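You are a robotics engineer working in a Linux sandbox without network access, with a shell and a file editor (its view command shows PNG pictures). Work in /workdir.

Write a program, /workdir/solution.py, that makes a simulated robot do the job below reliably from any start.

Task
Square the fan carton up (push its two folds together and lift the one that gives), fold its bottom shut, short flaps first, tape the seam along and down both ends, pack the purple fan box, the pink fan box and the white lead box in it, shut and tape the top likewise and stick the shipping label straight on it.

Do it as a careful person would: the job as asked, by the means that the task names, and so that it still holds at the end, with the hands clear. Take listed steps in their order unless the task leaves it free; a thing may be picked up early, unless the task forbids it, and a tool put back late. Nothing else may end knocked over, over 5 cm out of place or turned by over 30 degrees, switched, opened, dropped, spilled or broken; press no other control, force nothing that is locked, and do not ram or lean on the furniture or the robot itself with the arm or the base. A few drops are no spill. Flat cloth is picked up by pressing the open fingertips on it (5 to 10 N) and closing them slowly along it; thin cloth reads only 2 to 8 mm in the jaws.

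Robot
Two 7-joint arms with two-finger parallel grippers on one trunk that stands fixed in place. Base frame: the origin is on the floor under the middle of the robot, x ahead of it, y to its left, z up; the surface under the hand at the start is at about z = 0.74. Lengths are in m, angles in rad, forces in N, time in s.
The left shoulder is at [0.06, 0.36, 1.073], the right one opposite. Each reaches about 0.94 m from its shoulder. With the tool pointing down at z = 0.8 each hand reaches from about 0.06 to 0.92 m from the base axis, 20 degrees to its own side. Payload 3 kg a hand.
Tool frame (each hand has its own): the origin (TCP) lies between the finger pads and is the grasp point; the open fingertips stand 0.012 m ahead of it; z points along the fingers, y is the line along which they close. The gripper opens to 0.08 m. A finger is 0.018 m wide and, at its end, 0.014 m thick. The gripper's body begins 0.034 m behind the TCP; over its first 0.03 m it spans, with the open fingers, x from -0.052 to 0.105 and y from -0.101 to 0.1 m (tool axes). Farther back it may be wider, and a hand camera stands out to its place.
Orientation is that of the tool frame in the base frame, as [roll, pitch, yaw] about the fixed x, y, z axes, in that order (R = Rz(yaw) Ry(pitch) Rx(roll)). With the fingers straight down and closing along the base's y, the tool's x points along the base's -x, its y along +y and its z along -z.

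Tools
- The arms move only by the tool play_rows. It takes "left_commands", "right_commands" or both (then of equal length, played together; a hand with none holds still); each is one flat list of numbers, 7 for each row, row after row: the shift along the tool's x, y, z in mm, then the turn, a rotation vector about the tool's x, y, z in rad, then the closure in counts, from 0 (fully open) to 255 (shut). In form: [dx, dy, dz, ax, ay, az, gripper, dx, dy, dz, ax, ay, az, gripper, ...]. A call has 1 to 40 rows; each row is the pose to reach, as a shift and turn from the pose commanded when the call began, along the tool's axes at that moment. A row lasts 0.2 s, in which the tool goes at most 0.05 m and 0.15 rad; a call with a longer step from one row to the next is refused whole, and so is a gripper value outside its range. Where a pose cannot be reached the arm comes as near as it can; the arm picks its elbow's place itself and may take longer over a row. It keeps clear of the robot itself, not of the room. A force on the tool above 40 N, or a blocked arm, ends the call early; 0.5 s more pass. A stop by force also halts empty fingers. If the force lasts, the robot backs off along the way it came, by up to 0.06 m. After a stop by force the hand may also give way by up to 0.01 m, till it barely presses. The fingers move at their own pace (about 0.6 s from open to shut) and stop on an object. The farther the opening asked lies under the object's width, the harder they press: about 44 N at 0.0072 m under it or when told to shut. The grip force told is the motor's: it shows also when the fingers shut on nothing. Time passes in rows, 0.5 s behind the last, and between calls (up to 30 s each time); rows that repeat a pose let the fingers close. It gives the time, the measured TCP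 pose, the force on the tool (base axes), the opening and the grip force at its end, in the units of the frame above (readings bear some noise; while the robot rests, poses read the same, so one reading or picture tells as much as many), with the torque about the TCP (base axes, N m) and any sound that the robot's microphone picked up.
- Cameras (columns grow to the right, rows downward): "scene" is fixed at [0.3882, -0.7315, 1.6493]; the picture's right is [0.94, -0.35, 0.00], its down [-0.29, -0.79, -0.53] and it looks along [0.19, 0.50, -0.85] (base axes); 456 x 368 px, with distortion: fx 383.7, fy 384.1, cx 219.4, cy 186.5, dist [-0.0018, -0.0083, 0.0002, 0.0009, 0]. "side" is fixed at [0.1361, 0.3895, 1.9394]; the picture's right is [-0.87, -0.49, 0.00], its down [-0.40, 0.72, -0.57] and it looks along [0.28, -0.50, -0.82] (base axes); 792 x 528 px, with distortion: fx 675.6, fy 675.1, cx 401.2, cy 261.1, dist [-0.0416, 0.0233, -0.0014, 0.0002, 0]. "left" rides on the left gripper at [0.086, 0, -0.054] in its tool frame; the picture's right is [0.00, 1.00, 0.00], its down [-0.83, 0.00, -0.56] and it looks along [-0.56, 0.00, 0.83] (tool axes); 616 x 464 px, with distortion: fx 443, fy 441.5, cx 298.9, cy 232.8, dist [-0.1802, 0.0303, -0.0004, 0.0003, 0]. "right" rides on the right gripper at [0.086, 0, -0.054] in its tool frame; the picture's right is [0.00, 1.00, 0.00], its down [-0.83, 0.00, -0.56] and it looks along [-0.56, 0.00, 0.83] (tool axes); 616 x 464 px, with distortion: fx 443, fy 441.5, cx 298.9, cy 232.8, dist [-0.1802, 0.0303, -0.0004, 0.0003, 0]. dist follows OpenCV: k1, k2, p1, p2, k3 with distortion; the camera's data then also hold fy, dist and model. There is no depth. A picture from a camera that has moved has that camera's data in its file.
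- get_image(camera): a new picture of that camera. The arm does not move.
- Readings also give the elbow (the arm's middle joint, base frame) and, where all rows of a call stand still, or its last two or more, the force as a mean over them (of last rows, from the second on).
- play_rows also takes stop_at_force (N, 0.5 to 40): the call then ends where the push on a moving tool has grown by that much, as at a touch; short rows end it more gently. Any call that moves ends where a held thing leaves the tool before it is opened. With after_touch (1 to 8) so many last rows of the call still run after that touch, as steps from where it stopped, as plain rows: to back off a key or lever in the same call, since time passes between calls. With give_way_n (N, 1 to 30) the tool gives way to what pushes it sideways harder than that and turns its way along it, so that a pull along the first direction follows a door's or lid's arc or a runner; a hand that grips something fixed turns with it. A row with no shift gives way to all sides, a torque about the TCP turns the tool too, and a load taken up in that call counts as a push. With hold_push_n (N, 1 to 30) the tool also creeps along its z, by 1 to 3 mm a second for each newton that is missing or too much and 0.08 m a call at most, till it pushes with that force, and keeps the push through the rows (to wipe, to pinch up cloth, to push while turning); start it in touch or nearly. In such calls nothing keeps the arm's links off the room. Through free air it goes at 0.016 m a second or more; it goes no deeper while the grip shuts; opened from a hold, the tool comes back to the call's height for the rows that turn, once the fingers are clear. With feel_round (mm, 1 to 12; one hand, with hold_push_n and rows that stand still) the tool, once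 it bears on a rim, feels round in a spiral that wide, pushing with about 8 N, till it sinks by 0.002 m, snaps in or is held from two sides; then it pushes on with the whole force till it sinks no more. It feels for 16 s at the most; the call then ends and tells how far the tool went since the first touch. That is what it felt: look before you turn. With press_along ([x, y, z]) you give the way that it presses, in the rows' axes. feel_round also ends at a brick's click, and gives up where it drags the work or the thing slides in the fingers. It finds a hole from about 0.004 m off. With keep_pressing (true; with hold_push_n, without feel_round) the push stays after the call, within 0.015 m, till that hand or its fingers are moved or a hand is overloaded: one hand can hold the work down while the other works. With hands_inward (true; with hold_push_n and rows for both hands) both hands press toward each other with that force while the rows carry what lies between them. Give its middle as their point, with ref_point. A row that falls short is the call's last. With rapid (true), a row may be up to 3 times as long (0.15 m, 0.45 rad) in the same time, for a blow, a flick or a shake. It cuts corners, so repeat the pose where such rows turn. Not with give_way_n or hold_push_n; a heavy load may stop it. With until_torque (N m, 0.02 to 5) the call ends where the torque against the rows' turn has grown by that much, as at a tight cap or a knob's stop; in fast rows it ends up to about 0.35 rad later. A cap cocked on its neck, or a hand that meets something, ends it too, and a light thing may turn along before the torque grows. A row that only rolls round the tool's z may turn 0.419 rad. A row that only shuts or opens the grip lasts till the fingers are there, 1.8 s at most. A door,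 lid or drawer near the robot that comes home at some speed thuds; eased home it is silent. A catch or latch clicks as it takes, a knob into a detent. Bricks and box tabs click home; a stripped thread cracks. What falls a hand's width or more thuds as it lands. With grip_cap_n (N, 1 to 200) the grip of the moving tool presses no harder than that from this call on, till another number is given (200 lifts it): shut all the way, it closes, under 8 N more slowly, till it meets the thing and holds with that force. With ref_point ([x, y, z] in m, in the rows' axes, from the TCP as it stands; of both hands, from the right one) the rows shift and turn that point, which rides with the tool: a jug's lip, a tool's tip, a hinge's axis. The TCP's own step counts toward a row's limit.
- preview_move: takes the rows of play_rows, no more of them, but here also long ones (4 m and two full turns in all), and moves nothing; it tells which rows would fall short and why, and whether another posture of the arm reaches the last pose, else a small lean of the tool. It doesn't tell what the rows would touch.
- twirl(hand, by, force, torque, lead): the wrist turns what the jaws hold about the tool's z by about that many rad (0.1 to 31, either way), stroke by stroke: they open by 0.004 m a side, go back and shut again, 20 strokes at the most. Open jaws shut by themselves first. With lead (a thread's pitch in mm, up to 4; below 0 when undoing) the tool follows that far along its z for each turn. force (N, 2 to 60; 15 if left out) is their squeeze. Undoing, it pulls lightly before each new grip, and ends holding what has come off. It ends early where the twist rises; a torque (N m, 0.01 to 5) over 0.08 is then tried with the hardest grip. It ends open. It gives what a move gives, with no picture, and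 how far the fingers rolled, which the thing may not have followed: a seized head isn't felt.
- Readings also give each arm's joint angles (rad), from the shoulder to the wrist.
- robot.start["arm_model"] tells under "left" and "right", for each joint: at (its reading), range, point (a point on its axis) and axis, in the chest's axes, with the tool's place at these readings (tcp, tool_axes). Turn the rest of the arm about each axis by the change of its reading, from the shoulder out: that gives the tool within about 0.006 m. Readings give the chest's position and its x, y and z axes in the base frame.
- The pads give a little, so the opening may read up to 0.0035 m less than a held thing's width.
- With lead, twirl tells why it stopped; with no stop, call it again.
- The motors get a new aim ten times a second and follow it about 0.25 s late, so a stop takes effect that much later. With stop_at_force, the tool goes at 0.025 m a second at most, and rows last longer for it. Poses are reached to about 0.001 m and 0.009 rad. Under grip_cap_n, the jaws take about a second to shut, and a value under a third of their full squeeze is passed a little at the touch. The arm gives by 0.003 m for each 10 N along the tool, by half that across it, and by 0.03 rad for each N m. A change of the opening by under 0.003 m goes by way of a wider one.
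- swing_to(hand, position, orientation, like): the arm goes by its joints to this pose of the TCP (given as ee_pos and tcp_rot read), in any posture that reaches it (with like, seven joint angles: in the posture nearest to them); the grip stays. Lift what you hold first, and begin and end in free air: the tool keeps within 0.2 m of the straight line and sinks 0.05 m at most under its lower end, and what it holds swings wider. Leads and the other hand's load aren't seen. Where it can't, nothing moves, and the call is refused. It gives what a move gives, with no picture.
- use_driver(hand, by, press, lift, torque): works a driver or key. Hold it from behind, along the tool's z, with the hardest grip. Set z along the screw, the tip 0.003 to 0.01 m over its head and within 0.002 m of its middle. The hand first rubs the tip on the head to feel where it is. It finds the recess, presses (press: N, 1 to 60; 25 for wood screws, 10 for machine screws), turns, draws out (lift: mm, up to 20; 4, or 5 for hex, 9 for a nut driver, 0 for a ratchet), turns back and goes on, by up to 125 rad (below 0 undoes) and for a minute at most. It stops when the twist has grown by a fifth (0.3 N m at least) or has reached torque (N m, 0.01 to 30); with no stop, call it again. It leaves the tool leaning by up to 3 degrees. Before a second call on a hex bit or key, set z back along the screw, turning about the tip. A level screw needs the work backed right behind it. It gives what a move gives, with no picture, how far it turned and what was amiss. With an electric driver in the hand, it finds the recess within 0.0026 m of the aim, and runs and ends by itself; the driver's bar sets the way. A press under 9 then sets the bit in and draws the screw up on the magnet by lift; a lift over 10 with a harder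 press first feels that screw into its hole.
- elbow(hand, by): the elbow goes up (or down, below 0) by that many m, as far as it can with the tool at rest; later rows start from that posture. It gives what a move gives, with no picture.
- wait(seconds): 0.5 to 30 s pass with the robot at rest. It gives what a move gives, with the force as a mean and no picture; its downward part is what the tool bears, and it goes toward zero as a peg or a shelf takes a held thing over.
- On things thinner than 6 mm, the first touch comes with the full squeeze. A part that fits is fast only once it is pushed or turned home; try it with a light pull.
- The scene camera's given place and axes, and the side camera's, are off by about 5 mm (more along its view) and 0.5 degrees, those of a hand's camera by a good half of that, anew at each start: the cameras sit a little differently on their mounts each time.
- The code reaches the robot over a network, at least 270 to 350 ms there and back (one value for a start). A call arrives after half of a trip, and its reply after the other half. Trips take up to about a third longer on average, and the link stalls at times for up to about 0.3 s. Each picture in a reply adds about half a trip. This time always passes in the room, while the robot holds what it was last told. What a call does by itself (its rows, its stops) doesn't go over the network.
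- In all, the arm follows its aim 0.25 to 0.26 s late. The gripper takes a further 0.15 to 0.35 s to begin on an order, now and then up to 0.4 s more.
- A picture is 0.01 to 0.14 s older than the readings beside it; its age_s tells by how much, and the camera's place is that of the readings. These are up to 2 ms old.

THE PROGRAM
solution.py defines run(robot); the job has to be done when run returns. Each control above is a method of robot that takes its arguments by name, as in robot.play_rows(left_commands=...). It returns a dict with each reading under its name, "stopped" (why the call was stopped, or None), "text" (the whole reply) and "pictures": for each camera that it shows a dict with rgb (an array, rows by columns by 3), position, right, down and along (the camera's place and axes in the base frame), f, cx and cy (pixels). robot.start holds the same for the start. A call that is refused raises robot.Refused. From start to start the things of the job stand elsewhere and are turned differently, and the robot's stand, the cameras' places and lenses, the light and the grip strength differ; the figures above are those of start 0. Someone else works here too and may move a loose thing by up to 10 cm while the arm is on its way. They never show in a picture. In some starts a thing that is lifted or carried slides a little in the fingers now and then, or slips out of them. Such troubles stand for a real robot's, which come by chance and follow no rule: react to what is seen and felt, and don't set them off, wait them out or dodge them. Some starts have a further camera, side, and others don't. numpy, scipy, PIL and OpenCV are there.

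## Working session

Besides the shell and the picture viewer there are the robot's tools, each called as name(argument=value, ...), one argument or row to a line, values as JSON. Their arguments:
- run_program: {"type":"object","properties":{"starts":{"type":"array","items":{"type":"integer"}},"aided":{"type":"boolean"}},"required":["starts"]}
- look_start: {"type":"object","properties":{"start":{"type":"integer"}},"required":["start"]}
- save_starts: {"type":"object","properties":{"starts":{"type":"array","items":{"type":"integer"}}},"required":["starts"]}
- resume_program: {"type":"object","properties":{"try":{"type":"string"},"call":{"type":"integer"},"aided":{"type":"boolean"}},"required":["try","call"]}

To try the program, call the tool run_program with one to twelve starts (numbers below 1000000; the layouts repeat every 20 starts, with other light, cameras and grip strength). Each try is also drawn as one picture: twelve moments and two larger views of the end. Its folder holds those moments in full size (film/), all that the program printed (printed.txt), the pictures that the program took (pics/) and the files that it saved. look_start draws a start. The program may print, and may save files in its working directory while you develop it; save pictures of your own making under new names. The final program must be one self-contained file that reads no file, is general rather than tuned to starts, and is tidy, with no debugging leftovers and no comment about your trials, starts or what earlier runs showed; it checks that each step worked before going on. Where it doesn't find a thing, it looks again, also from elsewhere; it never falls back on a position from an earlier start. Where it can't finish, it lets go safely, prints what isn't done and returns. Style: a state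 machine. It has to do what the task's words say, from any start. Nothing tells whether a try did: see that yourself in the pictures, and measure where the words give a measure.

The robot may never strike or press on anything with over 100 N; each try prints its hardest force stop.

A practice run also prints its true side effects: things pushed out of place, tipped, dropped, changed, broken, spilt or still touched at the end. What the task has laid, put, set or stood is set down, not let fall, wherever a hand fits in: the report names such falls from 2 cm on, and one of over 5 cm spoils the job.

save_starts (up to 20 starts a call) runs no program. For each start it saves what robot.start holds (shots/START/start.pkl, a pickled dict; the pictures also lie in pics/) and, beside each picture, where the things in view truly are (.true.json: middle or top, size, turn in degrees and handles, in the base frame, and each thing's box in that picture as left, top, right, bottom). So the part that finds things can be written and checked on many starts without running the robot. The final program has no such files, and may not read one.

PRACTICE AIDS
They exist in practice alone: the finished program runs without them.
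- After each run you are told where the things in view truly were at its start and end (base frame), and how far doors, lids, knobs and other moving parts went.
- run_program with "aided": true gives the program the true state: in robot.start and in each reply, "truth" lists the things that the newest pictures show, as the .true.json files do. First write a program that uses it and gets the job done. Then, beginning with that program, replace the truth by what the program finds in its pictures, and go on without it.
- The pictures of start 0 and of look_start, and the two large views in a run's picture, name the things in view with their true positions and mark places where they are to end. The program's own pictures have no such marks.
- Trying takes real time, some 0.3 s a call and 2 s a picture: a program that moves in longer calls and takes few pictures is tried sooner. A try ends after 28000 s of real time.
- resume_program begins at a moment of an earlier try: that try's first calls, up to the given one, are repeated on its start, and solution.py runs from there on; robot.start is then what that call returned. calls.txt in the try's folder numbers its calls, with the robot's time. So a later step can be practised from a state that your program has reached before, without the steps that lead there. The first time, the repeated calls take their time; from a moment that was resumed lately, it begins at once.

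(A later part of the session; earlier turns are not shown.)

```bash
cd /workdir && cat sight.py
```

```text
# ---------------------------------------------------------------------------
# Seeing. A thing is a few convex parts of one paint; it is found by fitting their outline to pictures.
# ---------------------------------------------------------------------------

LENS = np.array([0.086, 0, -0.054])     # a hand's camera, in the tool's frame
LENS_TILT = 34.2                        # between the fingers and its axis
FREE_TILT = 28                          # between the fingers and the middle of its free view
# Red over green and blue over green, as logarithms and against the table's; and how far they may be off.
PAINTS = {'card': (0.34, -0.46, 0.29), 'tape': (0.46, -0.66, 0.19), 'red': (1.0, -0.08, 0.42),
          'purple': (0.13, 0.26, 0.13), 'pink': (0.32, 0.09, 0.14), 'white': (0.05, -0.02, 0.14), 'floor': (-1.7, 0.2, 1.25)}


def watching(target, side, height, tilt):
    """The pose from which a hand's camera looks at a point, from `height` above it and `tilt` towards `side`."""
    return pose(target + (Z + side * np.tan(np.radians(tilt))) * height, leaning(side, tilt - FREE_TILT, side), LENS)


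def tones(rgb):
    red, green, blue = cv2.split(np.log(cv2.GaussianBlur(rgb.astype(np.float32), (0, 0), 0.9) + 4))
    return np.dstack([red - green, blue - green, green])


def table_tone(rgb):
    """The commonest greyish tone of a picture."""
    tone = tones(rgb).reshape(-1, 3)
    middle = np.array([-0.03, -0.04, np.median(tone[:, 2])])
    for spread in (0.25, 0.12, 0.06):
        near = (norm(tone[:, :2] - middle[:2], axis=1) < spread) & (abs(tone[:, 2] - middle[2]) < 0.5)
        middle = np.median(tone[near], axis=0)
    return middle


class Picture:
    def __init__(self, data, mount, grey, gap):
        self.told = pose(data['position'], np.column_stack([data['right'], data['down'], data['along']]))
        self.mount = mount
        self.focus, self.centre = np.array([data['f'], data['fy']]), np.array([data['cx'], data['cy']])
        self.lens = data['dist']
        self.tone = (tones(data['rgb']) - grey).astype(np.float32)
        self.grey, self.brightest = grey, np.log(259) - grey[2]
        self.free = np.ones(self.tone.shape[:2], np.float32)
        tool = pose(self.eye, rotation(self.turn[:, 0], LENS_TILT) @ axes(self.turn[:, 2], -self.turn[:, 1]), LENS)
        for side in (-1, 1):
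            finger = [(x, side * (gap / 2 + y), z) for x in (-0.012, 0.012)
                      for y, z in ((-0.002, TIP + 0.002), (0.016, TIP + 0.002), (0.028, -0.02), (0.028, -0.034), (-0.002, -0.034))]
            cv2.fillConvexPoly(self.free, cv2.convexHull(self.project(placed(finger, tool)).astype(np.int32)), 0)
        self.plain = cv2.cvtColor(data['rgb'], cv2.COLOR_RGB2GRAY)

    @property
    def eye(self):
        return (self.told @ self.mount.correction)[:3, 3]

    @property
    def turn(self):
        return (self.told @ self.mount.correction)[:3, :3]

    def landmarks(self):
        """The rays to the picture's telling spots, in the camera's axes, and what each spot looks like."""
        spots, looks = cv2.SIFT_create(1500, contrastThreshold=0.02).detectAndCompute(self.plain, self.free.astype(np.uint8))
        if len(spots) < 2:
            return np.empty((0, 3)), np.empty((0, 128), np.float32)
        bent = (np.array([[spot.pt] for spot in spots]) - 0.25 - self.centre) / self.focus
        straight = cv2.undistortPoints(bent, np.eye(3), np.array(self.lens))[:, 0]
        return np.column_stack([straight, np.ones(len(spots))]), looks

    def project(self, points):
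        x, y, z = np.moveaxis((points - self.eye) @ self.turn, -1, 0)
        x, y = x / np.maximum(z, 0.005), y / np.maximum(z, 0.005)
        k1, k2, p1, p2, k3 = self.lens
        r = np.minimum(x * x + y * y, 2)
        swell = 1 + r * (k1 + r * (k2 + r * k3))
        bent = [x * swell + 2 * p1 * x * y + p2 * (r + 2 * x * x), y * swell + p1 * (r + 2 * y * y) + 2 * p2 * x * y]
        return np.stack(bent, axis=-1) * self.focus + self.centre

    def cast(self, points, height):
        """Where the rays through these points meet a level plane."""
        return self.eye + (points - self.eye) * (height - self.eye[2]) / (points[:, 2:] - self.eye[2])

    def likeness(self, paint):
        """For each pixel, from 0 to 1, how like the paint it is; NaN where the fingers are."""
        tint, spread = np.array(PAINTS[paint][:2]), PAINTS[paint][2]
        if paint in ('pink', 'purple'):     # pale tints fade where the light is more than the camera can take
            faded = np.clip(self.brightest - self.tone[..., 2:] - self.grey[:2], 0.2 * tint, tint)
            tint, spread = faded, spread * np.sqrt(norm(faded, axis=2) / norm(tint))
        alike = 1 / (1 + (norm(self.tone[..., :2] - tint, axis=2) / spread) ** 6)
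        if paint == 'white':
            alike *= np.clip(self.tone[..., 2] / min(self.brightest, 0.32) * 1.28 - 0.28, 0, 1)
        return np.where(self.free > 0, alike, np.nan).astype(np.float32)

    def sample(self, image, points):
        pixels = self.project(points).astype(np.float32)
        return cv2.remap(image, pixels[..., 0], pixels[..., 1], cv2.INTER_LINEAR, borderValue=np.nan)

    def share(self, paint, points):
        """How much of these points shows the paint."""
        seen = self.sample(self.likeness(paint), np.array([points]))
        return np.nan_to_num(seen).sum() / max(np.isfinite(seen).sum(), 0.3 * len(points))

    def tape_on(self, points, side):
        """For each of these points on card, whether its tone differs from that of the card to both sides of it."""
        tone = self.sample(np.where(self.free[..., None] > 0, self.tone, np.nan),
                           points[:, None] + side * np.array([[-0.05], [-0.044], [0.044], [0.05], [-0.012], [-0.004], [0.004], [0.012]]))
        return norm((tone[:, 4:] - tone[:, :4]).mean(1) * [1, 1, 0.5], axis=1) > 0.05

    def plan_view(self, paint, height, low, high, step):
        """The likeness on a level rectangle, with x along the rows; and the points of it."""
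        xs, ys = np.meshgrid(np.arange(low[0], high[0], step), np.arange(low[1], high[1], step), indexing='ij')
        grid = np.dstack([xs, ys, np.full_like(xs, height)])
        return self.sample(self.likeness(paint), grid), grid

    def outline(self, parts):
        """Points along the outline of these parts, as weights of all their corners, and a step outward from each."""
        corners, weights, onward, owners, rings = np.vstack(parts), [], [], [], []
        one, first = np.eye(len(corners)), 0
        for k, part in enumerate(parts):
            shadow = self.cast(part, TABLE)[:, :2].astype(np.float32)
            ring = cv2.convexHull(shadow, returnPoints=False)[:, 0]
            rings.append(shadow[ring])
            for a, b in zip(first + ring, first + np.roll(ring, -1)):
                count = int(norm(corners[a] - corners[b]) / 0.005) + 1
                weights += [one[a] + (one[b] - one[a]) * (i + 0.5) / count for i in range(count)]
                onward += [corners[b] - corners[a]] * count
                owners += [k] * count
            first += len(part)
        points = np.array(weights) @ corners
        outward = np.cross(points - self.eye, onward)
        outward /= norm(outward, axis=1, keepdims=True) + 1e-12
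        beyond = self.cast(points + outward * 0.004, TABLE)
        bare = [all(cv2.pointPolygonTest(ring, (x, y), False) < 0 for ring in rings) for x, y, _ in beyond]
        return np.array(weights)[bare], outward[bare]


class Mount:
    """How a hand's camera really sits: so that the rays to a spot from two of its pictures meet."""

    def __init__(self):
        self.views, self.sightings = [], []
        self.correction = np.eye(4)

    def learn(self, picture):
        rays, looks = picture.landmarks()
        for camera, old_rays, old_looks in self.views:
            if len(rays) and len(old_rays) and norm((camera - picture.told)[:3, 3]) > 0.05:
                self.sightings += [(camera, old_rays[best.trainIdx], picture.told, rays[best.queryIdx])
                                   for best, second in cv2.BFMatcher().knnMatch(looks, old_looks, k=2)
                                   if best.distance < 0.75 * second.distance]
        self.views.append((picture.told, rays, looks))
        if len(self.sightings) < 60:
            return
        first, first_ray, second, second_ray = map(np.array, zip(*self.sightings))

        def correction(errors):
            return pose(errors[:3] * 0.003, Rotation.from_rotvec(errors[3:] * 0.005).as_matrix())

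        def misses(errors):
            a, b = first @ correction(errors), second @ correction(errors)
            u, v = (a[:, :3, :3] @ first_ray[..., None])[..., 0], (b[:, :3, :3] @ second_ray[..., None])[..., 0]
            across_u, across_v = np.cross(u, (b - a)[:, :3, 3]), np.cross(v, (b - a)[:, :3, 3])
            return picture.focus[0] * (across_u * v).sum(1) / np.sqrt((across_u ** 2 + across_v ** 2).sum(1))

        errors, missed = np.zeros(6), misses(np.zeros(6))
        slopes = np.array([misses(nudge) - missed for nudge in np.eye(6)]).T
        for pixels in np.geomspace(8, 0.8, 20):
            trust = 1 / (1 + ((missed + slopes @ errors) / pixels) ** 2) ** 2
            errors = -np.linalg.solve(slopes.T * trust @ slopes + pixels ** 2 * np.eye(6), slopes.T * trust @ missed)
        self.correction = correction(errors)


class Shape:
    """`parts(place)` gives the corners of each convex part; `units` are small steps of each number of a place."""

    def __init__(self, paint, parts, units=(0.001, 0.001, 0.5)):
        self.paint, self.parts, self.units = paint, parts, np.array(units)

    @classmethod
    def rigid(cls, paint, *parts):
        return cls(paint, lambda place: [placed(part, lying(place)) for part in parts])

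    @classmethod
    def carton(cls, rim, shut):
        """Its place is x, y, direction and corner, and then how far each flap leans in, unless they are shut."""
        def parts(place):
            carton = Carton(*place[:4], rim)
            return [carton.walls()] + ([] if shut else carton.flaps(place[4:]))
        return cls('card', parts, (0.001, 0.001, 0.5, 0.5) + (() if shut else (0.5,) * 4))

    def candidates(self, picture, guess, reach, sweep, count):
        """The places within `reach` and `sweep` of the guess where the picture has most of this shape, and how much."""
        top = np.vstack(self.parts(guess))[:, 2].max()
        size = norm(picture.cast(np.vstack(self.parts(guess)), top)[:, :2] - guess[:2], axis=1).max()
        step = max(0.004, size / 40)
        half = int(size / step) + 6
        view, grid = picture.plan_view(self.paint, top, guess[:2] - reach - half * step, guess[:2] + reach + half * step, step)
        without_print = binary_fill_holes(cv2.morphologyEx(np.nan_to_num(view), cv2.MORPH_CLOSE, np.ones((3, 3))) > 0.5)
        seen = np.isfinite(view).astype(np.float32)
        view = seen * (without_print - np.float32(0.4))

        def mean_under(mask):
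            total, share = (cv2.matchTemplate(image, mask / mask.sum(), cv2.TM_CCORR) for image in (view, seen))
            return total / np.maximum(share, 0.5)

        found = []
        for turn in np.arange(-sweep, sweep + 1, 5):
            place = np.array([*guess[:2], guess[2] + turn, *guess[3:]])
            body = np.zeros((2 * half + 1,) * 2, np.float32)
            for part in self.parts(place):
                shadow = (picture.cast(part, top)[:, :2] - guess[:2])[:, ::-1] / step + half
                cv2.fillConvexPoly(body, cv2.convexHull(shadow.round().astype(np.int32)), 1)
            match = mean_under(body) - mean_under(cv2.dilate(body, np.ones((7, 7))) - body)
            for i, j in np.argwhere((match == cv2.dilate(match, np.ones((9, 9)))) & (match > 0.3)):
                found.append((np.array([*grid[i + half, j + half, :2], *place[2:]]), match[i, j]))
        best = []
        for place, match in sorted(found, key=lambda entry: -entry[1]):
            if len(best) < count and all(norm((place - other)[:3] / [0.02, 0.02, 15]) > 1 for other, _ in best):
                best.append((place, match))
        return best

    def fit(self, pictures, place, reaches=(0.024, 0.014, 0.008, 0.005, 0.004, 0.004)):
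        """The place near this one that fits the pictures best, and the share of the outline that is then seen."""
        place = np.array(place, float)
        likenesses = [picture.likeness(self.paint) for picture in pictures]
        for reach in reaches:
            parts = self.parts(place)
            corners = np.vstack(parts)
            nudged = np.array([np.vstack(self.parts(place + nudge)) - corners for nudge in np.diag(self.units)])
            slopes, misses, strengths = [], [], []
            for picture, likeness in zip(pictures, likenesses):
                weights, outward = picture.outline(parts)
                points = weights @ corners
                step = norm(points - picture.eye, axis=1).mean() / picture.focus[0] / 2     # half a pixel
                offsets = np.arange(-int(reach / step) - 4, int(reach / step) + 5) * step
                across = picture.sample(likeness, points[:, None] + outward[:, None] * offsets[:, None])
                seen = np.isfinite(across[:, len(offsets) // 2])
                offsets = offsets[4:-4]
                drop = np.clip(np.nan_to_num(across[:, :-8] - across[:, 8:]), 0, 1) ** 2
                best = (drop * np.exp(-(offsets / reach) ** 2)).argmax(1)
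                drop *= abs(np.arange(len(offsets)) - best[:, None]) <= 4
                misses.append((drop @ offsets / (drop.sum(1) + 1e-9))[seen])
                strengths.append(np.clip(drop.max(1) * 4, 0, 1)[seen])
                slopes.append(((weights @ nudged) * outward).sum(2).T[seen])
            slopes, misses, strengths = np.vstack(slopes), np.hstack(misses), np.hstack(strengths)
            change = np.zeros(len(place))
            for _ in range(5):
                trust = strengths / (1 + ((misses - slopes @ change) / (reach / 2)) ** 2) ** 2
                change = np.linalg.solve(slopes.T * trust @ slopes + 1e-7 * np.eye(len(place)), slopes.T * trust @ misses)
            place += change * self.units
        return place, (strengths * (abs(misses - slopes @ change) < 0.003)).sum() / max(len(misses), 25)

    def find(self, pictures, guess, reach, sweep, count=3):
        """The best place round the guess, and how sure it is, from 0 to 1."""
        best = (None, 0)
        for picture in pictures:
            for place, match in self.candidates(picture, np.array(guess, float), np.array(reach), sweep, count):
                place, seen = self.fit([picture], place)
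                best = max(best, (place, np.sqrt(seen * match)), key=lambda entry: entry[1])
        return best if best[0] is None else (self.fit(pictures, best[0], (0.008, 0.005, 0.005))[0], best[1])


SHAPES = {'flat': Shape.rigid('card', block(2 * FLAT_HALF - 0.008, 0.301, 0.009, 0.003), block(2 * FLAT_HALF, WALL, 0.009, 0.003)),
          'gun': Shape.rigid('red', HANDLE, disc(0.036, 0.053)),
          'handle': Shape.rigid('red', BARE_HANDLE),
          'label': Shape.rigid('white', block(LABEL_LENGTH, LABEL_WIDTH, FEEDER_HEIGHT, FEEDER_HEIGHT - 0.0001)),
          'purple': Shape.rigid('purple', block(*BOXES['purple'])),
          'pink': Shape.rigid('pink', block(*BOXES['pink'])),
          'white': Shape.rigid('white', block(*BOXES['white'], BOXES['white'][2] - 0.0001))}


def table_edge(pictures):
    """The x at which the floor is no longer seen, as the table's top begins."""
    views = [picture.plan_view('floor', TABLE, (0.1, -0.6), (0.8, 0.5), 0.004) for picture in pictures]
    rows = np.hstack([view for view, _ in views])
    is_table = (rows > 0.5).sum(1) < 0.15 * np.isfinite(rows).sum(1) - 1
    begins = np.flatnonzero(np.convolve(is_table, np.ones(12), 'valid') == 12)
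    return views[0][1][begins[0], 0, 0] if len(begins) and begins[0] else None


def seam_of(picture, carton):
    """The shut carton, moved onto the dark line between its long flaps; or None if there is no such line."""
    alongs, step = np.linspace(-0.11, 0.11, 45), 0.0005
    acrosses = np.arange(-70, 71) * step
    brightness = np.where(picture.free > 0, picture.tone[..., 2], np.nan).astype(np.float32)
    view = picture.sample(brightness, carton.point(alongs[:, None, None], acrosses[:, None], LID))
    groove = np.clip(np.nan_to_num(np.minimum(view[:, :-16], view[:, 16:]) - view[:, 8:-8]), 0, 0.5)
    lines = [(offset, slope) for offset in range(-36, 37) for slope in range(-24, 25)]
    depths = np.array([groove[range(45), np.round(62 + offset + slope * alongs / 0.11).astype(int)].mean() for offset, slope in lines])
    if depths.max() < 0.06:
        return None
    offset, slope = np.array(lines)[depths > 0.9 * depths.max()].mean(0) * step
    x, y, _ = carton.point(0, offset, 0)
    return Carton(x, y, carton.direction + np.degrees(slope / 0.11), carton.corner, carton.rim)


def handle_pivot(widths_before, widths_now):
    """By how much the gun's handle has tipped up towards the camera, which makes it look wider."""
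    return np.degrees(0.66 * (1 - np.percentile(widths_before / np.maximum(widths_now, 1), 70)))
```

```bash
cd /workdir && cat dev.py exp_drop.py && sed -n 1,200p fake.py
```

```text
_run=run
def run(robot):
    import pickle, builtins, sys, linecache, traceback
    np.set_printoptions(precision=4, suppress=True, linewidth=160)
    class Proxy:
        def __init__(s):
            s.Refused=robot.Refused; s.old=[]; s.f=open('log.pkl','wb'); s.n=0; s.truth={}
            if REPLAY:
                with open('/workdir/runs/%s/log.pkl'%REPLAY[0],'rb') as f:
                    for i in range(REPLAY[1]+1): s.old.append(pickle.load(f))
                s.start=pickle.loads(s.old[0][2])
            else:
                s.start=robot.start
                if 'arm_model' not in s.start: s.start=dict(s.start,arm_model=pickle.load(open('/workdir/shots/6/start.pkl','rb'))['arm_model'])
            s.keep('start',{},s.start)
        def keep(s,name,kw,r):
            f=sys._getframe(2); where=[]
            while f:
                if type(f.f_locals.get('self')).__name__ not in('Hands','Arm') and f.f_code.co_name not in('run','<module>','attempt','att','wrapped','g') and f.f_globals is globals(): where.append((f.f_code.co_name,f.f_lineno))
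                f=f.f_back
            if isinstance(r,dict):
                for t in r.get('truth',[]): s.truth[t['name']]=t
            pickle.dump((name,dict(kw,where=where),pickle.dumps(r)),s.f); s.f.flush()
        def __getattr__(s,name):
            def call(**kw):
                s.n+=1
                if s.n<len(s.old):
                    nm,k,r=s.old[s.n]; r=pickle.loads(r)
                    if nm!=name: raise SystemExit('replay diverged at %d: %s was %s'%(s.n,name,nm))
                    for a in kw:
                        if a.endswith('commands') and (a not in k or len(k[a])!=len(kw[a]) or np.abs(np.array(k[a])-kw[a]).max()>0.05): _print('replay differs at',s.n)
                else:
                    try: r=getattr(robot,name)(**kw)
                    except robot.Refused as e: r=str(e)
                s.keep(name,kw,r)
                if isinstance(r,str): raise robot.Refused(r)
                return r
            return call
    _print=builtins.print
    px=Proxy()
    def quiet(*a,**k):
        if px.n>=len(px.old): _print('#%d'%px.n,*a,**k)
    globals()['print']=quiet
    _find=Shape.find; notes=open('finds.pkl','wb')
    def find(s,pictures,guess,*a,**k):
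        r=_find(s,pictures,guess,*a,**k); f=sys._getframe(1)
        pickle.dump((px.n,f.f_code.co_name,f.f_locals.get('name','carton'),np.array(guess),r,dict(px.truth)),notes); notes.flush()
        return r
    Shape.find=find
    if LENIENT:
        def lenient(ok,why):
            if not ok: print('WARN',why)
        globals()['require']=lenient
    def watch(name,forced):
        f=getattr(Eyes,name)
        def g(*a):
            r=f(*a); print('  ',name,r)
            return forced if name in FORCED else r
        setattr(Eyes,name,g)
    watch('gun_attitude',0); watch('taped',True); watch('inside',True); watch('label_on',0)
    _hp=handle_pivot
    def hp(*a): r=_hp(*a); print('   pivot %.1f'%r); return r
    globals()['handle_pivot']=hp
    _att=attempt
    def att(action):
        def wrapped():
            try: return action()
            except Exception as e:
                if not isinstance(e,(Trouble,robot.Refused)): print(traceback.format_exc()[-600:])
                raise
        wrapped.__name__=action.__name__
        return _att(wrapped)
    globals()['attempt']=att
    def quiet(*a,**k):
        if len(a)==1 and hasattr(Job,str(a[0])): open('states.txt','a').write('%d %s\n'%(px.n,a[0]))
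        else: _print('#%d'%px.n,*a,**k)
    globals()['print']=quiet
    if EXPERIMENT: return experiment(px)
    try: _run(px)
    except (Trouble,robot.Refused) as e:
        print('ABORT',e)
        try: px.get_image(camera='side')
        except robot.Refused: pass
def experiment(robot):
    job=Job(robot); hands=job.hands; job.survey(); job.carton=job.station(RIM_UPRIGHT); hands.park('left')
    def overturn():
        g=job.eyes.places['gun']; job.eyes.places['handle']=np.array([*placed((-.125,-.027,0),lying(g))[:2],g[2]]); job.flip_gun()
    for make in (overturn,overturn):
        r,ok=attempt(make)
        if not ok: attempt(job.let_go)
        for _ in range(5):
            r,ok=attempt(job.recover_gun); t=robot.truth.get('red tape gun',{}); print('>',t.get('centre'),t.get('yaw'),t.get('tilt'))
            if not ok: attempt(job.let_go)
            if r==job.check_tape: break
        else: break
"""offline kinematic check:  python3 fake.py [layouts]"""
import pickle,sys,json,os,warnings; warnings.simplefilter('ignore')
for f in ('core.py','things.py','sight.py','eyes.py','job.py','layouts.py'): exec(open('/workdir/'+f).read())
np.set_printoptions(precision=2,suppress=True,linewidth=170)
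def off_segment(point, start, end):
    """Distance of a point from each of many line segments."""
    run = end - start
    share = np.clip(((point - start) * run).sum(-1) / (run * run).sum(-1), 0, 1)
    return norm(start + share[..., None] * run - point, axis=-1)


def boxpts(x,y,z,n=(2,5,3)): return np.array([[a,b,c] for a in np.linspace(*x,n[0]) for b in np.linspace(*y,n[1]) for c in np.linspace(*z,n[2])])/1000
HANDP=np.vstack([boxpts((-20,20),(-102,102),(-35,-100),(2,9,3)),boxpts((-52,-28),(-15,15),(-44,-85),(2,2,2)),np.array([[x,y,z] for x,z in((93,-48),(110,-70),(93,-84),(76,-62),(55,-80)) for y in(-13,13)])/1000])
GUNP=np.array([[-107+55*cos(a),60+55*sin(a),z] for a in range(0,360,30) for z in(-27,27)]+[[13*cos(a),13*sin(a),z] for a in range(0,360,90) for z in(-27,27)]+[[-297,33,0],[-240,33,0]])/1000
def spheres(arm,q,gap,gun):
    p,R,P,A=arm.chain(q[None]); p,R,P,A=p[0],R[0],P[0],A[0]
    f=np.array([[x,s*(gap/2+t),z] for x in(-.009,.009) for s in(-1,1) for t,z in((.014,.012),(.026,-.025))])
    H=np.vstack([HANDP,f]+([(inv(GUN_GRIP)@np.c_[GUNP,np.ones(len(GUNP))].T).T[:,:3]] if gun else []))@R.T+p
    d=A[4]*np.sign(A[4]@(P[3]-P[4]))
    m=np.sign(-P[0][1]); y=A[5]*m
    S=[(P[0]+A[1]*s,.072) for s in(-.07,.07)]+[(P[0]-Z*s,.065) for s in(.1,.2)]+[(P[0]+(P[2]-P[0])*s,.06) for s in(.5,.75,1)]+[(P[3]+A[3]*s,.058) for s in(-.055,.055)]
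    S+=[(P[4]+d*s+y*o,r) for s,o,r in((.38,0,.06),(.3,0,.06),(.23,0,.06),(.19,.04,.045),(.14,.07,.035),(.07,.085,.035),(0,.08,.042))]+[(P[4],.053)]
    S+=[(p-R[:,2]*s,r) for s,r in((.14,.046),(.2,.05),(.245,.045))]+[(p+R@[.045,.045,-.128],.03)]
    L=[x for x,_ in S]; r=[x for _,x in S]
    return np.vstack([L,H]),np.r_[r,np.zeros(len(H))],len(L)
NM='sh sh col col up up up el el f38 f30 f23 f19 f14 f7 f0 wr l7 l7 l7 knob h'.split()
def boxdist(P,c,yaw,size):
    d=np.abs((P-c)@axes(Z,heading(yaw)))-np.array(size)/2
    return norm(np.maximum(d,0),axis=1)+np.minimum(d.max(1),0)
class Fake:
    class Refused(Exception): pass
    def __init__(s,n):
        s.start=pickle.load(open('/workdir/shots/%d/start.pkl'%n,'rb')); s.T=T=layout(n); s.arms={h:Arm(s.start,h) for h in HANDS}
        s.q={h:np.array(s.start[h+'_joint angles']) for h in HANDS}; s.gap={h:.08 for h in HANDS}; s.cmd={h:s.fk(h) for h in HANDS}
        s.obs={k:(np.array(t['centre']),t['yaw'],t['size']) for k,t in T.items() if isinstance(t,dict) and 'size' in t and 'centre' in t and k not in('fan carton','leaflet','shipping label') and t['size'][2]<0.2}
        e=T['edge']; s.obs['table']=(np.array([e+.4,0,.715]),0,(.8,2,.05)); s.obs['wall']=(np.array([.5,T['red tape gun']['centre'][1]-.20-.5,1]),0,(3,1,3))
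        s.obs['leaflet']=None
        s.gun=False; s.reset(); s.time=0; s.job=None; s.skip=set()
    def reset(s): s.w={}
    def note(s,k,v,what):
        if v<s.w.get(k,(9,))[0]:
            f=sys._getframe(1)
            while f and not isinstance(f.f_locals.get('self'),(Job,Eyes)): f=f.f_back
            s.w[k]=(v,what+('@%s%d'%(f.f_code.co_name[:3],f.f_lineno) if f else ''))
    def fk(s,h): p,R,_,_=s.arms[h].chain(s.q[h][None]); return pose(p[0],R[0])
    def check(s,hands,tag=''):
        S={h:spheres(s.arms[h],s.q[h],s.gap[h],s.gun and h=='right') for h in HANDS}
        for h in hands:
            a=s.arms[h]; m=np.minimum(s.q[h]-a.low,a.high-s.q[h]); s.note(h[0]+'J',m.min(),'j%d'%(m.argmin()+1)+tag)
            P,r,nl=S[h]; P,r,nl=P[4:],r[4:],nl-4
            for k,o in s.obs.items():
                if k in s.skip or (k=='red tape gun' and s.gun): continue
                d=(off_segment(P*[1,0,1],np.array([s.T['leaf'],0,.74]),np.array([s.T['leaf']+.097,0,1.005])) if o is None else boxdist(P,*o))-r
                if k=='red tape gun':
                    Q=(P-o[0])@axes(Z,heading(o[1]))-[.035,.009,0]
                    d=np.minimum(np.maximum(norm(Q[:,:2],axis=1)-.055,Q[:,2]-.027),np.minimum(boxdist(Q,np.array([-.125,-.027,0]),0,(.131,.022,.03)),boxdist(Q,np.array([.06,-.052,0]),0,(.12,.044,.056))))-r
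                if k=='table': d=d[:nl+len(HANDP)]
                i=d.argmin(); s.note(h[0]+'C',d[i],k.split()[0]+(':link%d'%i if i<nl else ':h%d'%(i-nl))+tag)
            c=getattr(s.job,'carton',None)
            if c is not None:
                top=c.rim+(FLAP if getattr(s,'open',True) else .01); n=len(P) if tag or getattr(s,'transit',0) else nl-4
                d=boxdist(P[:n],c.middle+Z*top/2,c.direction,(.247,.207,top))-r[:n]; s.note(h[0]+'C',d.min(),'carton:%d'%d.argmin()+tag)
        if s.gun:
            a=s.arms['right']; _,_,P,A=a.chain(s.q['right'][None]); tip=(s.fk('right')@[.115,0,0,1])[:3]
            s.note('rC',min(off_segment(tip,a.shoulder,a.shoulder-Z*.33),off_segment(tip,a.shoulder,P[0,2]),off_segment(tip,a.shoulder-.085*A[0,1],a.shoulder+.085*A[0,1]))-.085,'handle'+tag)
            B=a.balls(P,A)[0][8:13]; s.note('rC',(norm(B[:,:3]-tip,axis=1)-B[:,3]).min()-.015,'handle/fore'+tag)
        nl=S['left'][2]
        for h,o in (HANDS,HANDS[::-1]):
            P,r,_=S[h]; d=norm(P[:,None]-S[o][0][:nl],axis=2)-r[:,None]-S[o][1][:nl]; i,j=np.unravel_index(d.argmin(),d.shape); s.note('AA',d.min(),'%s:%s/%s'%(h[0],NM[min(i,21)],NM[j])+tag)
            T=s.fk(o); Q=(P-T[:3,3])@T[:3,:3]
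            for nm,c,z in (('body',(0,0,-.0675),(.04,.204,.065)),('back',(-.04,0,-.065),(.024,.03,.041)),('cam',(.093,0,-.066),(.034,.026,.036)),('fing',(0,0,-.012),(.018,s.gap[o]+.04,.047))):
                d=boxdist(Q,np.array(c),0,z)-r; s.note('HH',d.min(),'%s%d/%s'%(h[0],d.argmin(),nm)+tag)
    def reply(s,stopped=None,text=''):
        r={'stopped':stopped,'text':text,'t':s.time}
        for h in HANDS:
            T=s.cmd[h]; r.update({h+'_ee_pos':T[:3,3],h+'_tcp_rot':Rotation.from_matrix(T[:3,:3]).as_euler('xyz'),h+'_force':[0,0,0],h+'_moment':[0,0,0],h+'_finger_gap':s.gap[h],h+'_joint angles':s.q[h]})
        return r
    def play_rows(s,stop_at_force=None,**kw):
        rows={h:np.reshape(kw[h+'_commands'],(-1,7)) for h in HANDS if h+'_commands' in kw}; base=dict(s.cmd); n=len(next(iter(rows.values())))
        if stop_at_force: n=(n+1)//2
        for k in range(n):
            for h,R in rows.items():
                s.cmd[h]=base[h]@pose(R[k,:3]/1000,Rotation.from_rotvec(R[k,3:6]).as_matrix()); s.gap[h]=.08*(1-R[k,6]/255)
                q,e,_,_=s.arms[h].solve(s.q[h][None],s.cmd[h],4); s.q[h]=q[0]; s.note(h[0]+'E',-e[0],str(s.cmd[h][:3,3]))
            if k%2==0 or k==n-1: s.check(rows)
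        s.time+=n*.2+.9
        if os.environ.get('Q') in rows: print('        q',s.q[os.environ['Q']],s.cmd[os.environ['Q']][:3,3])
        return s.reply(*(('touch','as much as was asked') if stop_at_force else ()))
    def wait(s,seconds): s.time+=seconds; return s.reply()
    def swing_to(s,hand,position,orientation,like):
        q0=s.q[hand]; s.cmd[hand]=pose(position,Rotation.from_euler('xyz',orientation).as_matrix())
        for t in np.linspace(0,1,9): s.q[hand]=q0+(np.array(like)-q0)*t; s.check([hand],'~')
        if os.environ.get('V'): print('      swing',hand,np.array(like))
        s.time+=4; return s.reply()
    def report(s):
        o=[]
        for k,lim in(('lE',-.002),('rE',-.002),('lJ',.08),('rJ',.08),('lC',.008),('rC',.008),('AA',.022),('HH',.01),('CC',.01)):
            if k in s.w and s.w[k][0]<lim: o.append('%s %.3f %s'%(k,*s.w[k]))
        s.reset(); return '; '.join(o)
def layout(n):
    T=things(n); x=json.load(open('/workdir/extra.json')).get(str(n),{}) if os.path.exists('/workdir/extra.json') else {}
    for k,v in x.items(): T.setdefault(k,v)
    if 'fan carton' not in T: T['fan carton']=dict(centre=[.55,-.25,.742],yaw=-90)
    c=np.array(T['fan carton']['centre']); u=heading(T['fan carton']['yaw'])
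    if 'red tape gun' not in T: T['red tape gun']=dict(centre=list(c+u*.43+Z*.027),yaw=0,size=[.31,.128,.058])
    if 'label feeder' not in T: L=T['shipping label']; T['label feeder']=dict(centre=list(np.array(L['centre'])+.026*heading(L['yaw']+90)-Z*.038),yaw=L['yaw'],size=[.12,.118,.075])
    if 'edge' not in T: T['edge']=T['red scrap tray']['centre'][0]-.29 if 'red scrap tray' in T else T['leaflet']['centre'][0]-.527 if 'leaflet' in T else T['label feeder']['centre'][0]-.34
    T['leaf']=T['leaflet']['centre'][0]-.097 if 'leaflet' in T else T['edge']+.42
    return T
exec(open('/workdir/fakejob.py').read())
```

```bash
cd /workdir && cat slips.py && ls runs | awk -F_ '{print $1}' | sort | uniq -c | tail -22 && ls runs | tail -20
```

```text
import sys,glob,os,pickle,numpy as np
from trace import load
for run in sys.argv[1:]:
  for d in sorted(glob.glob('runs/%s_*'%run)):
    if not os.path.exists(d+'/log.pkl'): continue
    if 'left the tool' not in open(d+'/printed.txt').read(): continue
    f=open(d+'/log.pkl','rb'); L=[]
    while True:
        try: n,kw,r=pickle.load(f)
        except EOFError: break
        r=pickle.loads(r)
        if isinstance(r,dict): r.pop('pictures',None)
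        L.append((n,kw,r))
    for i,(n,kw,r) in enumerate(L):
        if isinstance(r,dict) and 'left the tool' in (r.get('stopped') or ''):
            h='left' if 'left hand' in r['stopped'] else 'right'; w=[x[0] for x in kw['where']]
            nm='red tape gun' if any('gun' in x or 'tape' in x for x in w) else None; land=''
            for _,_,q in L[i:i+14]:
                for t in (q.get('truth',[]) if isinstance(q,dict) else []):
                    if t['name']==nm: land='%s yaw %d tilt %d'%(t['centre'],t['yaw'],t['tilt'])
            print(d[5:],i,'/'.join(w),r['stopped'][11:17],'from',np.round(L[i-1][2].get(h+'_ee_pos',[0]),2),'at',np.round(r[h+'_ee_pos'],2),land)
      1 035
      4 036
      1 037
      1 038
      1 039
      4 040
      2 041
      2 042
      2 043
      2 044
      4 045
      1 046
      4 047
      8 048
     12 049
     12 050
     12 051
     12 052
      6 053
      4 054
     12 055
      5 056
054_start17
054_start6
054_start9
055_start200
055_start201
055_start202
055_start203
055_start205
055_start206
055_start208
055_start212
055_start213
055_start214
055_start215
055_start217
056_start12
056_start14
056_start17
056_start6
056_start9
```

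```bash
cd /workdir && export OMP_NUM_THREADS=1 OPENBLAS_NUM_THREADS=1 && timeout 500 python3 slips.py 047 048 049 050 051 052 055
```

```text
049_start27 102 start_tape row 11 from [ 0.43 -0.54  0.85] at [ 0.43 -0.45  1.01] [0.445, -0.439, 0.769] yaw -2 tilt 0
049_start27 175 put_gun/return_gun row 8  from [ 0.48 -0.46  1.17] at [ 0.44 -0.51  0.93] [0.489, -0.514, 0.767] yaw 16 tilt 176
049_start38 167 put_gun/return_gun row 12 from [ 0.48 -0.48  1.17] at [ 0.66 -0.63  0.87] [0.632, -0.721, 0.767] yaw -3 tilt 176
050_start29 202 take_gun/fetch_gun row 7  from [0] at [ 0.57 -0.72  0.84] [0.597, -0.701, 0.769] yaw -5 tilt 0
050_start29 274 put_gun/return_gun row 13 from [ 0.48 -0.52  1.17] at [ 0.57 -0.72  0.84] [0.589, -0.713, 0.786] yaw 2 tilt 90
050_start29 378 pack row 9  from [0.51 0.04 0.81] at [0.52 0.03 1.01] 
050_start29 462 pack row 10 from [ 0.45 -0.04  0.78] at [ 0.46 -0.05  1.01] 
050_start44 229 pack row 15 from [0.43 0.07 0.81] at [ 0.44 -0.05  1.03] 
050_start6 57 flip_gun/recover_gun/experiment row 12 from [ 0.71 -0.44  1.09] at [ 0.66 -0.48  1.03] [0.56, -0.528, 0.769] yaw -34 tilt 0
052_start110 301 pack row 7  from [0.6  0.06 0.78] at [0.6  0.06 0.93] 
055_start212 119 start_tape row 1  from [ 0.48 -0.52  1.17] at [ 0.48 -0.52  1.17] 
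055_start212 238 put_gun/return_gun row 1  from [ 0.48 -0.67  0.84] at [ 0.48 -0.67  0.84] 
055_start212 332 pack row 15 from [0.44 0.24 0.81] at [0.45 0.09 1.03] 
055_start212 404 pack row 7  from [ 0.45 -0.04  0.78] at [ 0.45 -0.04  0.92] 
055_start215 152 put_gun/withdraw_gun/let_go/<genexpr> ght ha from [ 0.42 -0.27  1.38] at [ 0.45 -0.32  1.23] 
055_start215 179 start_tape row 9  from [ 0.5  -0.58  0.85] at [ 0.48 -0.46  1.17] 
055_start215 465 start_tape row 8  from [ 0.48 -0.46  1.17] at [ 0.47 -0.41  1.22] 
```

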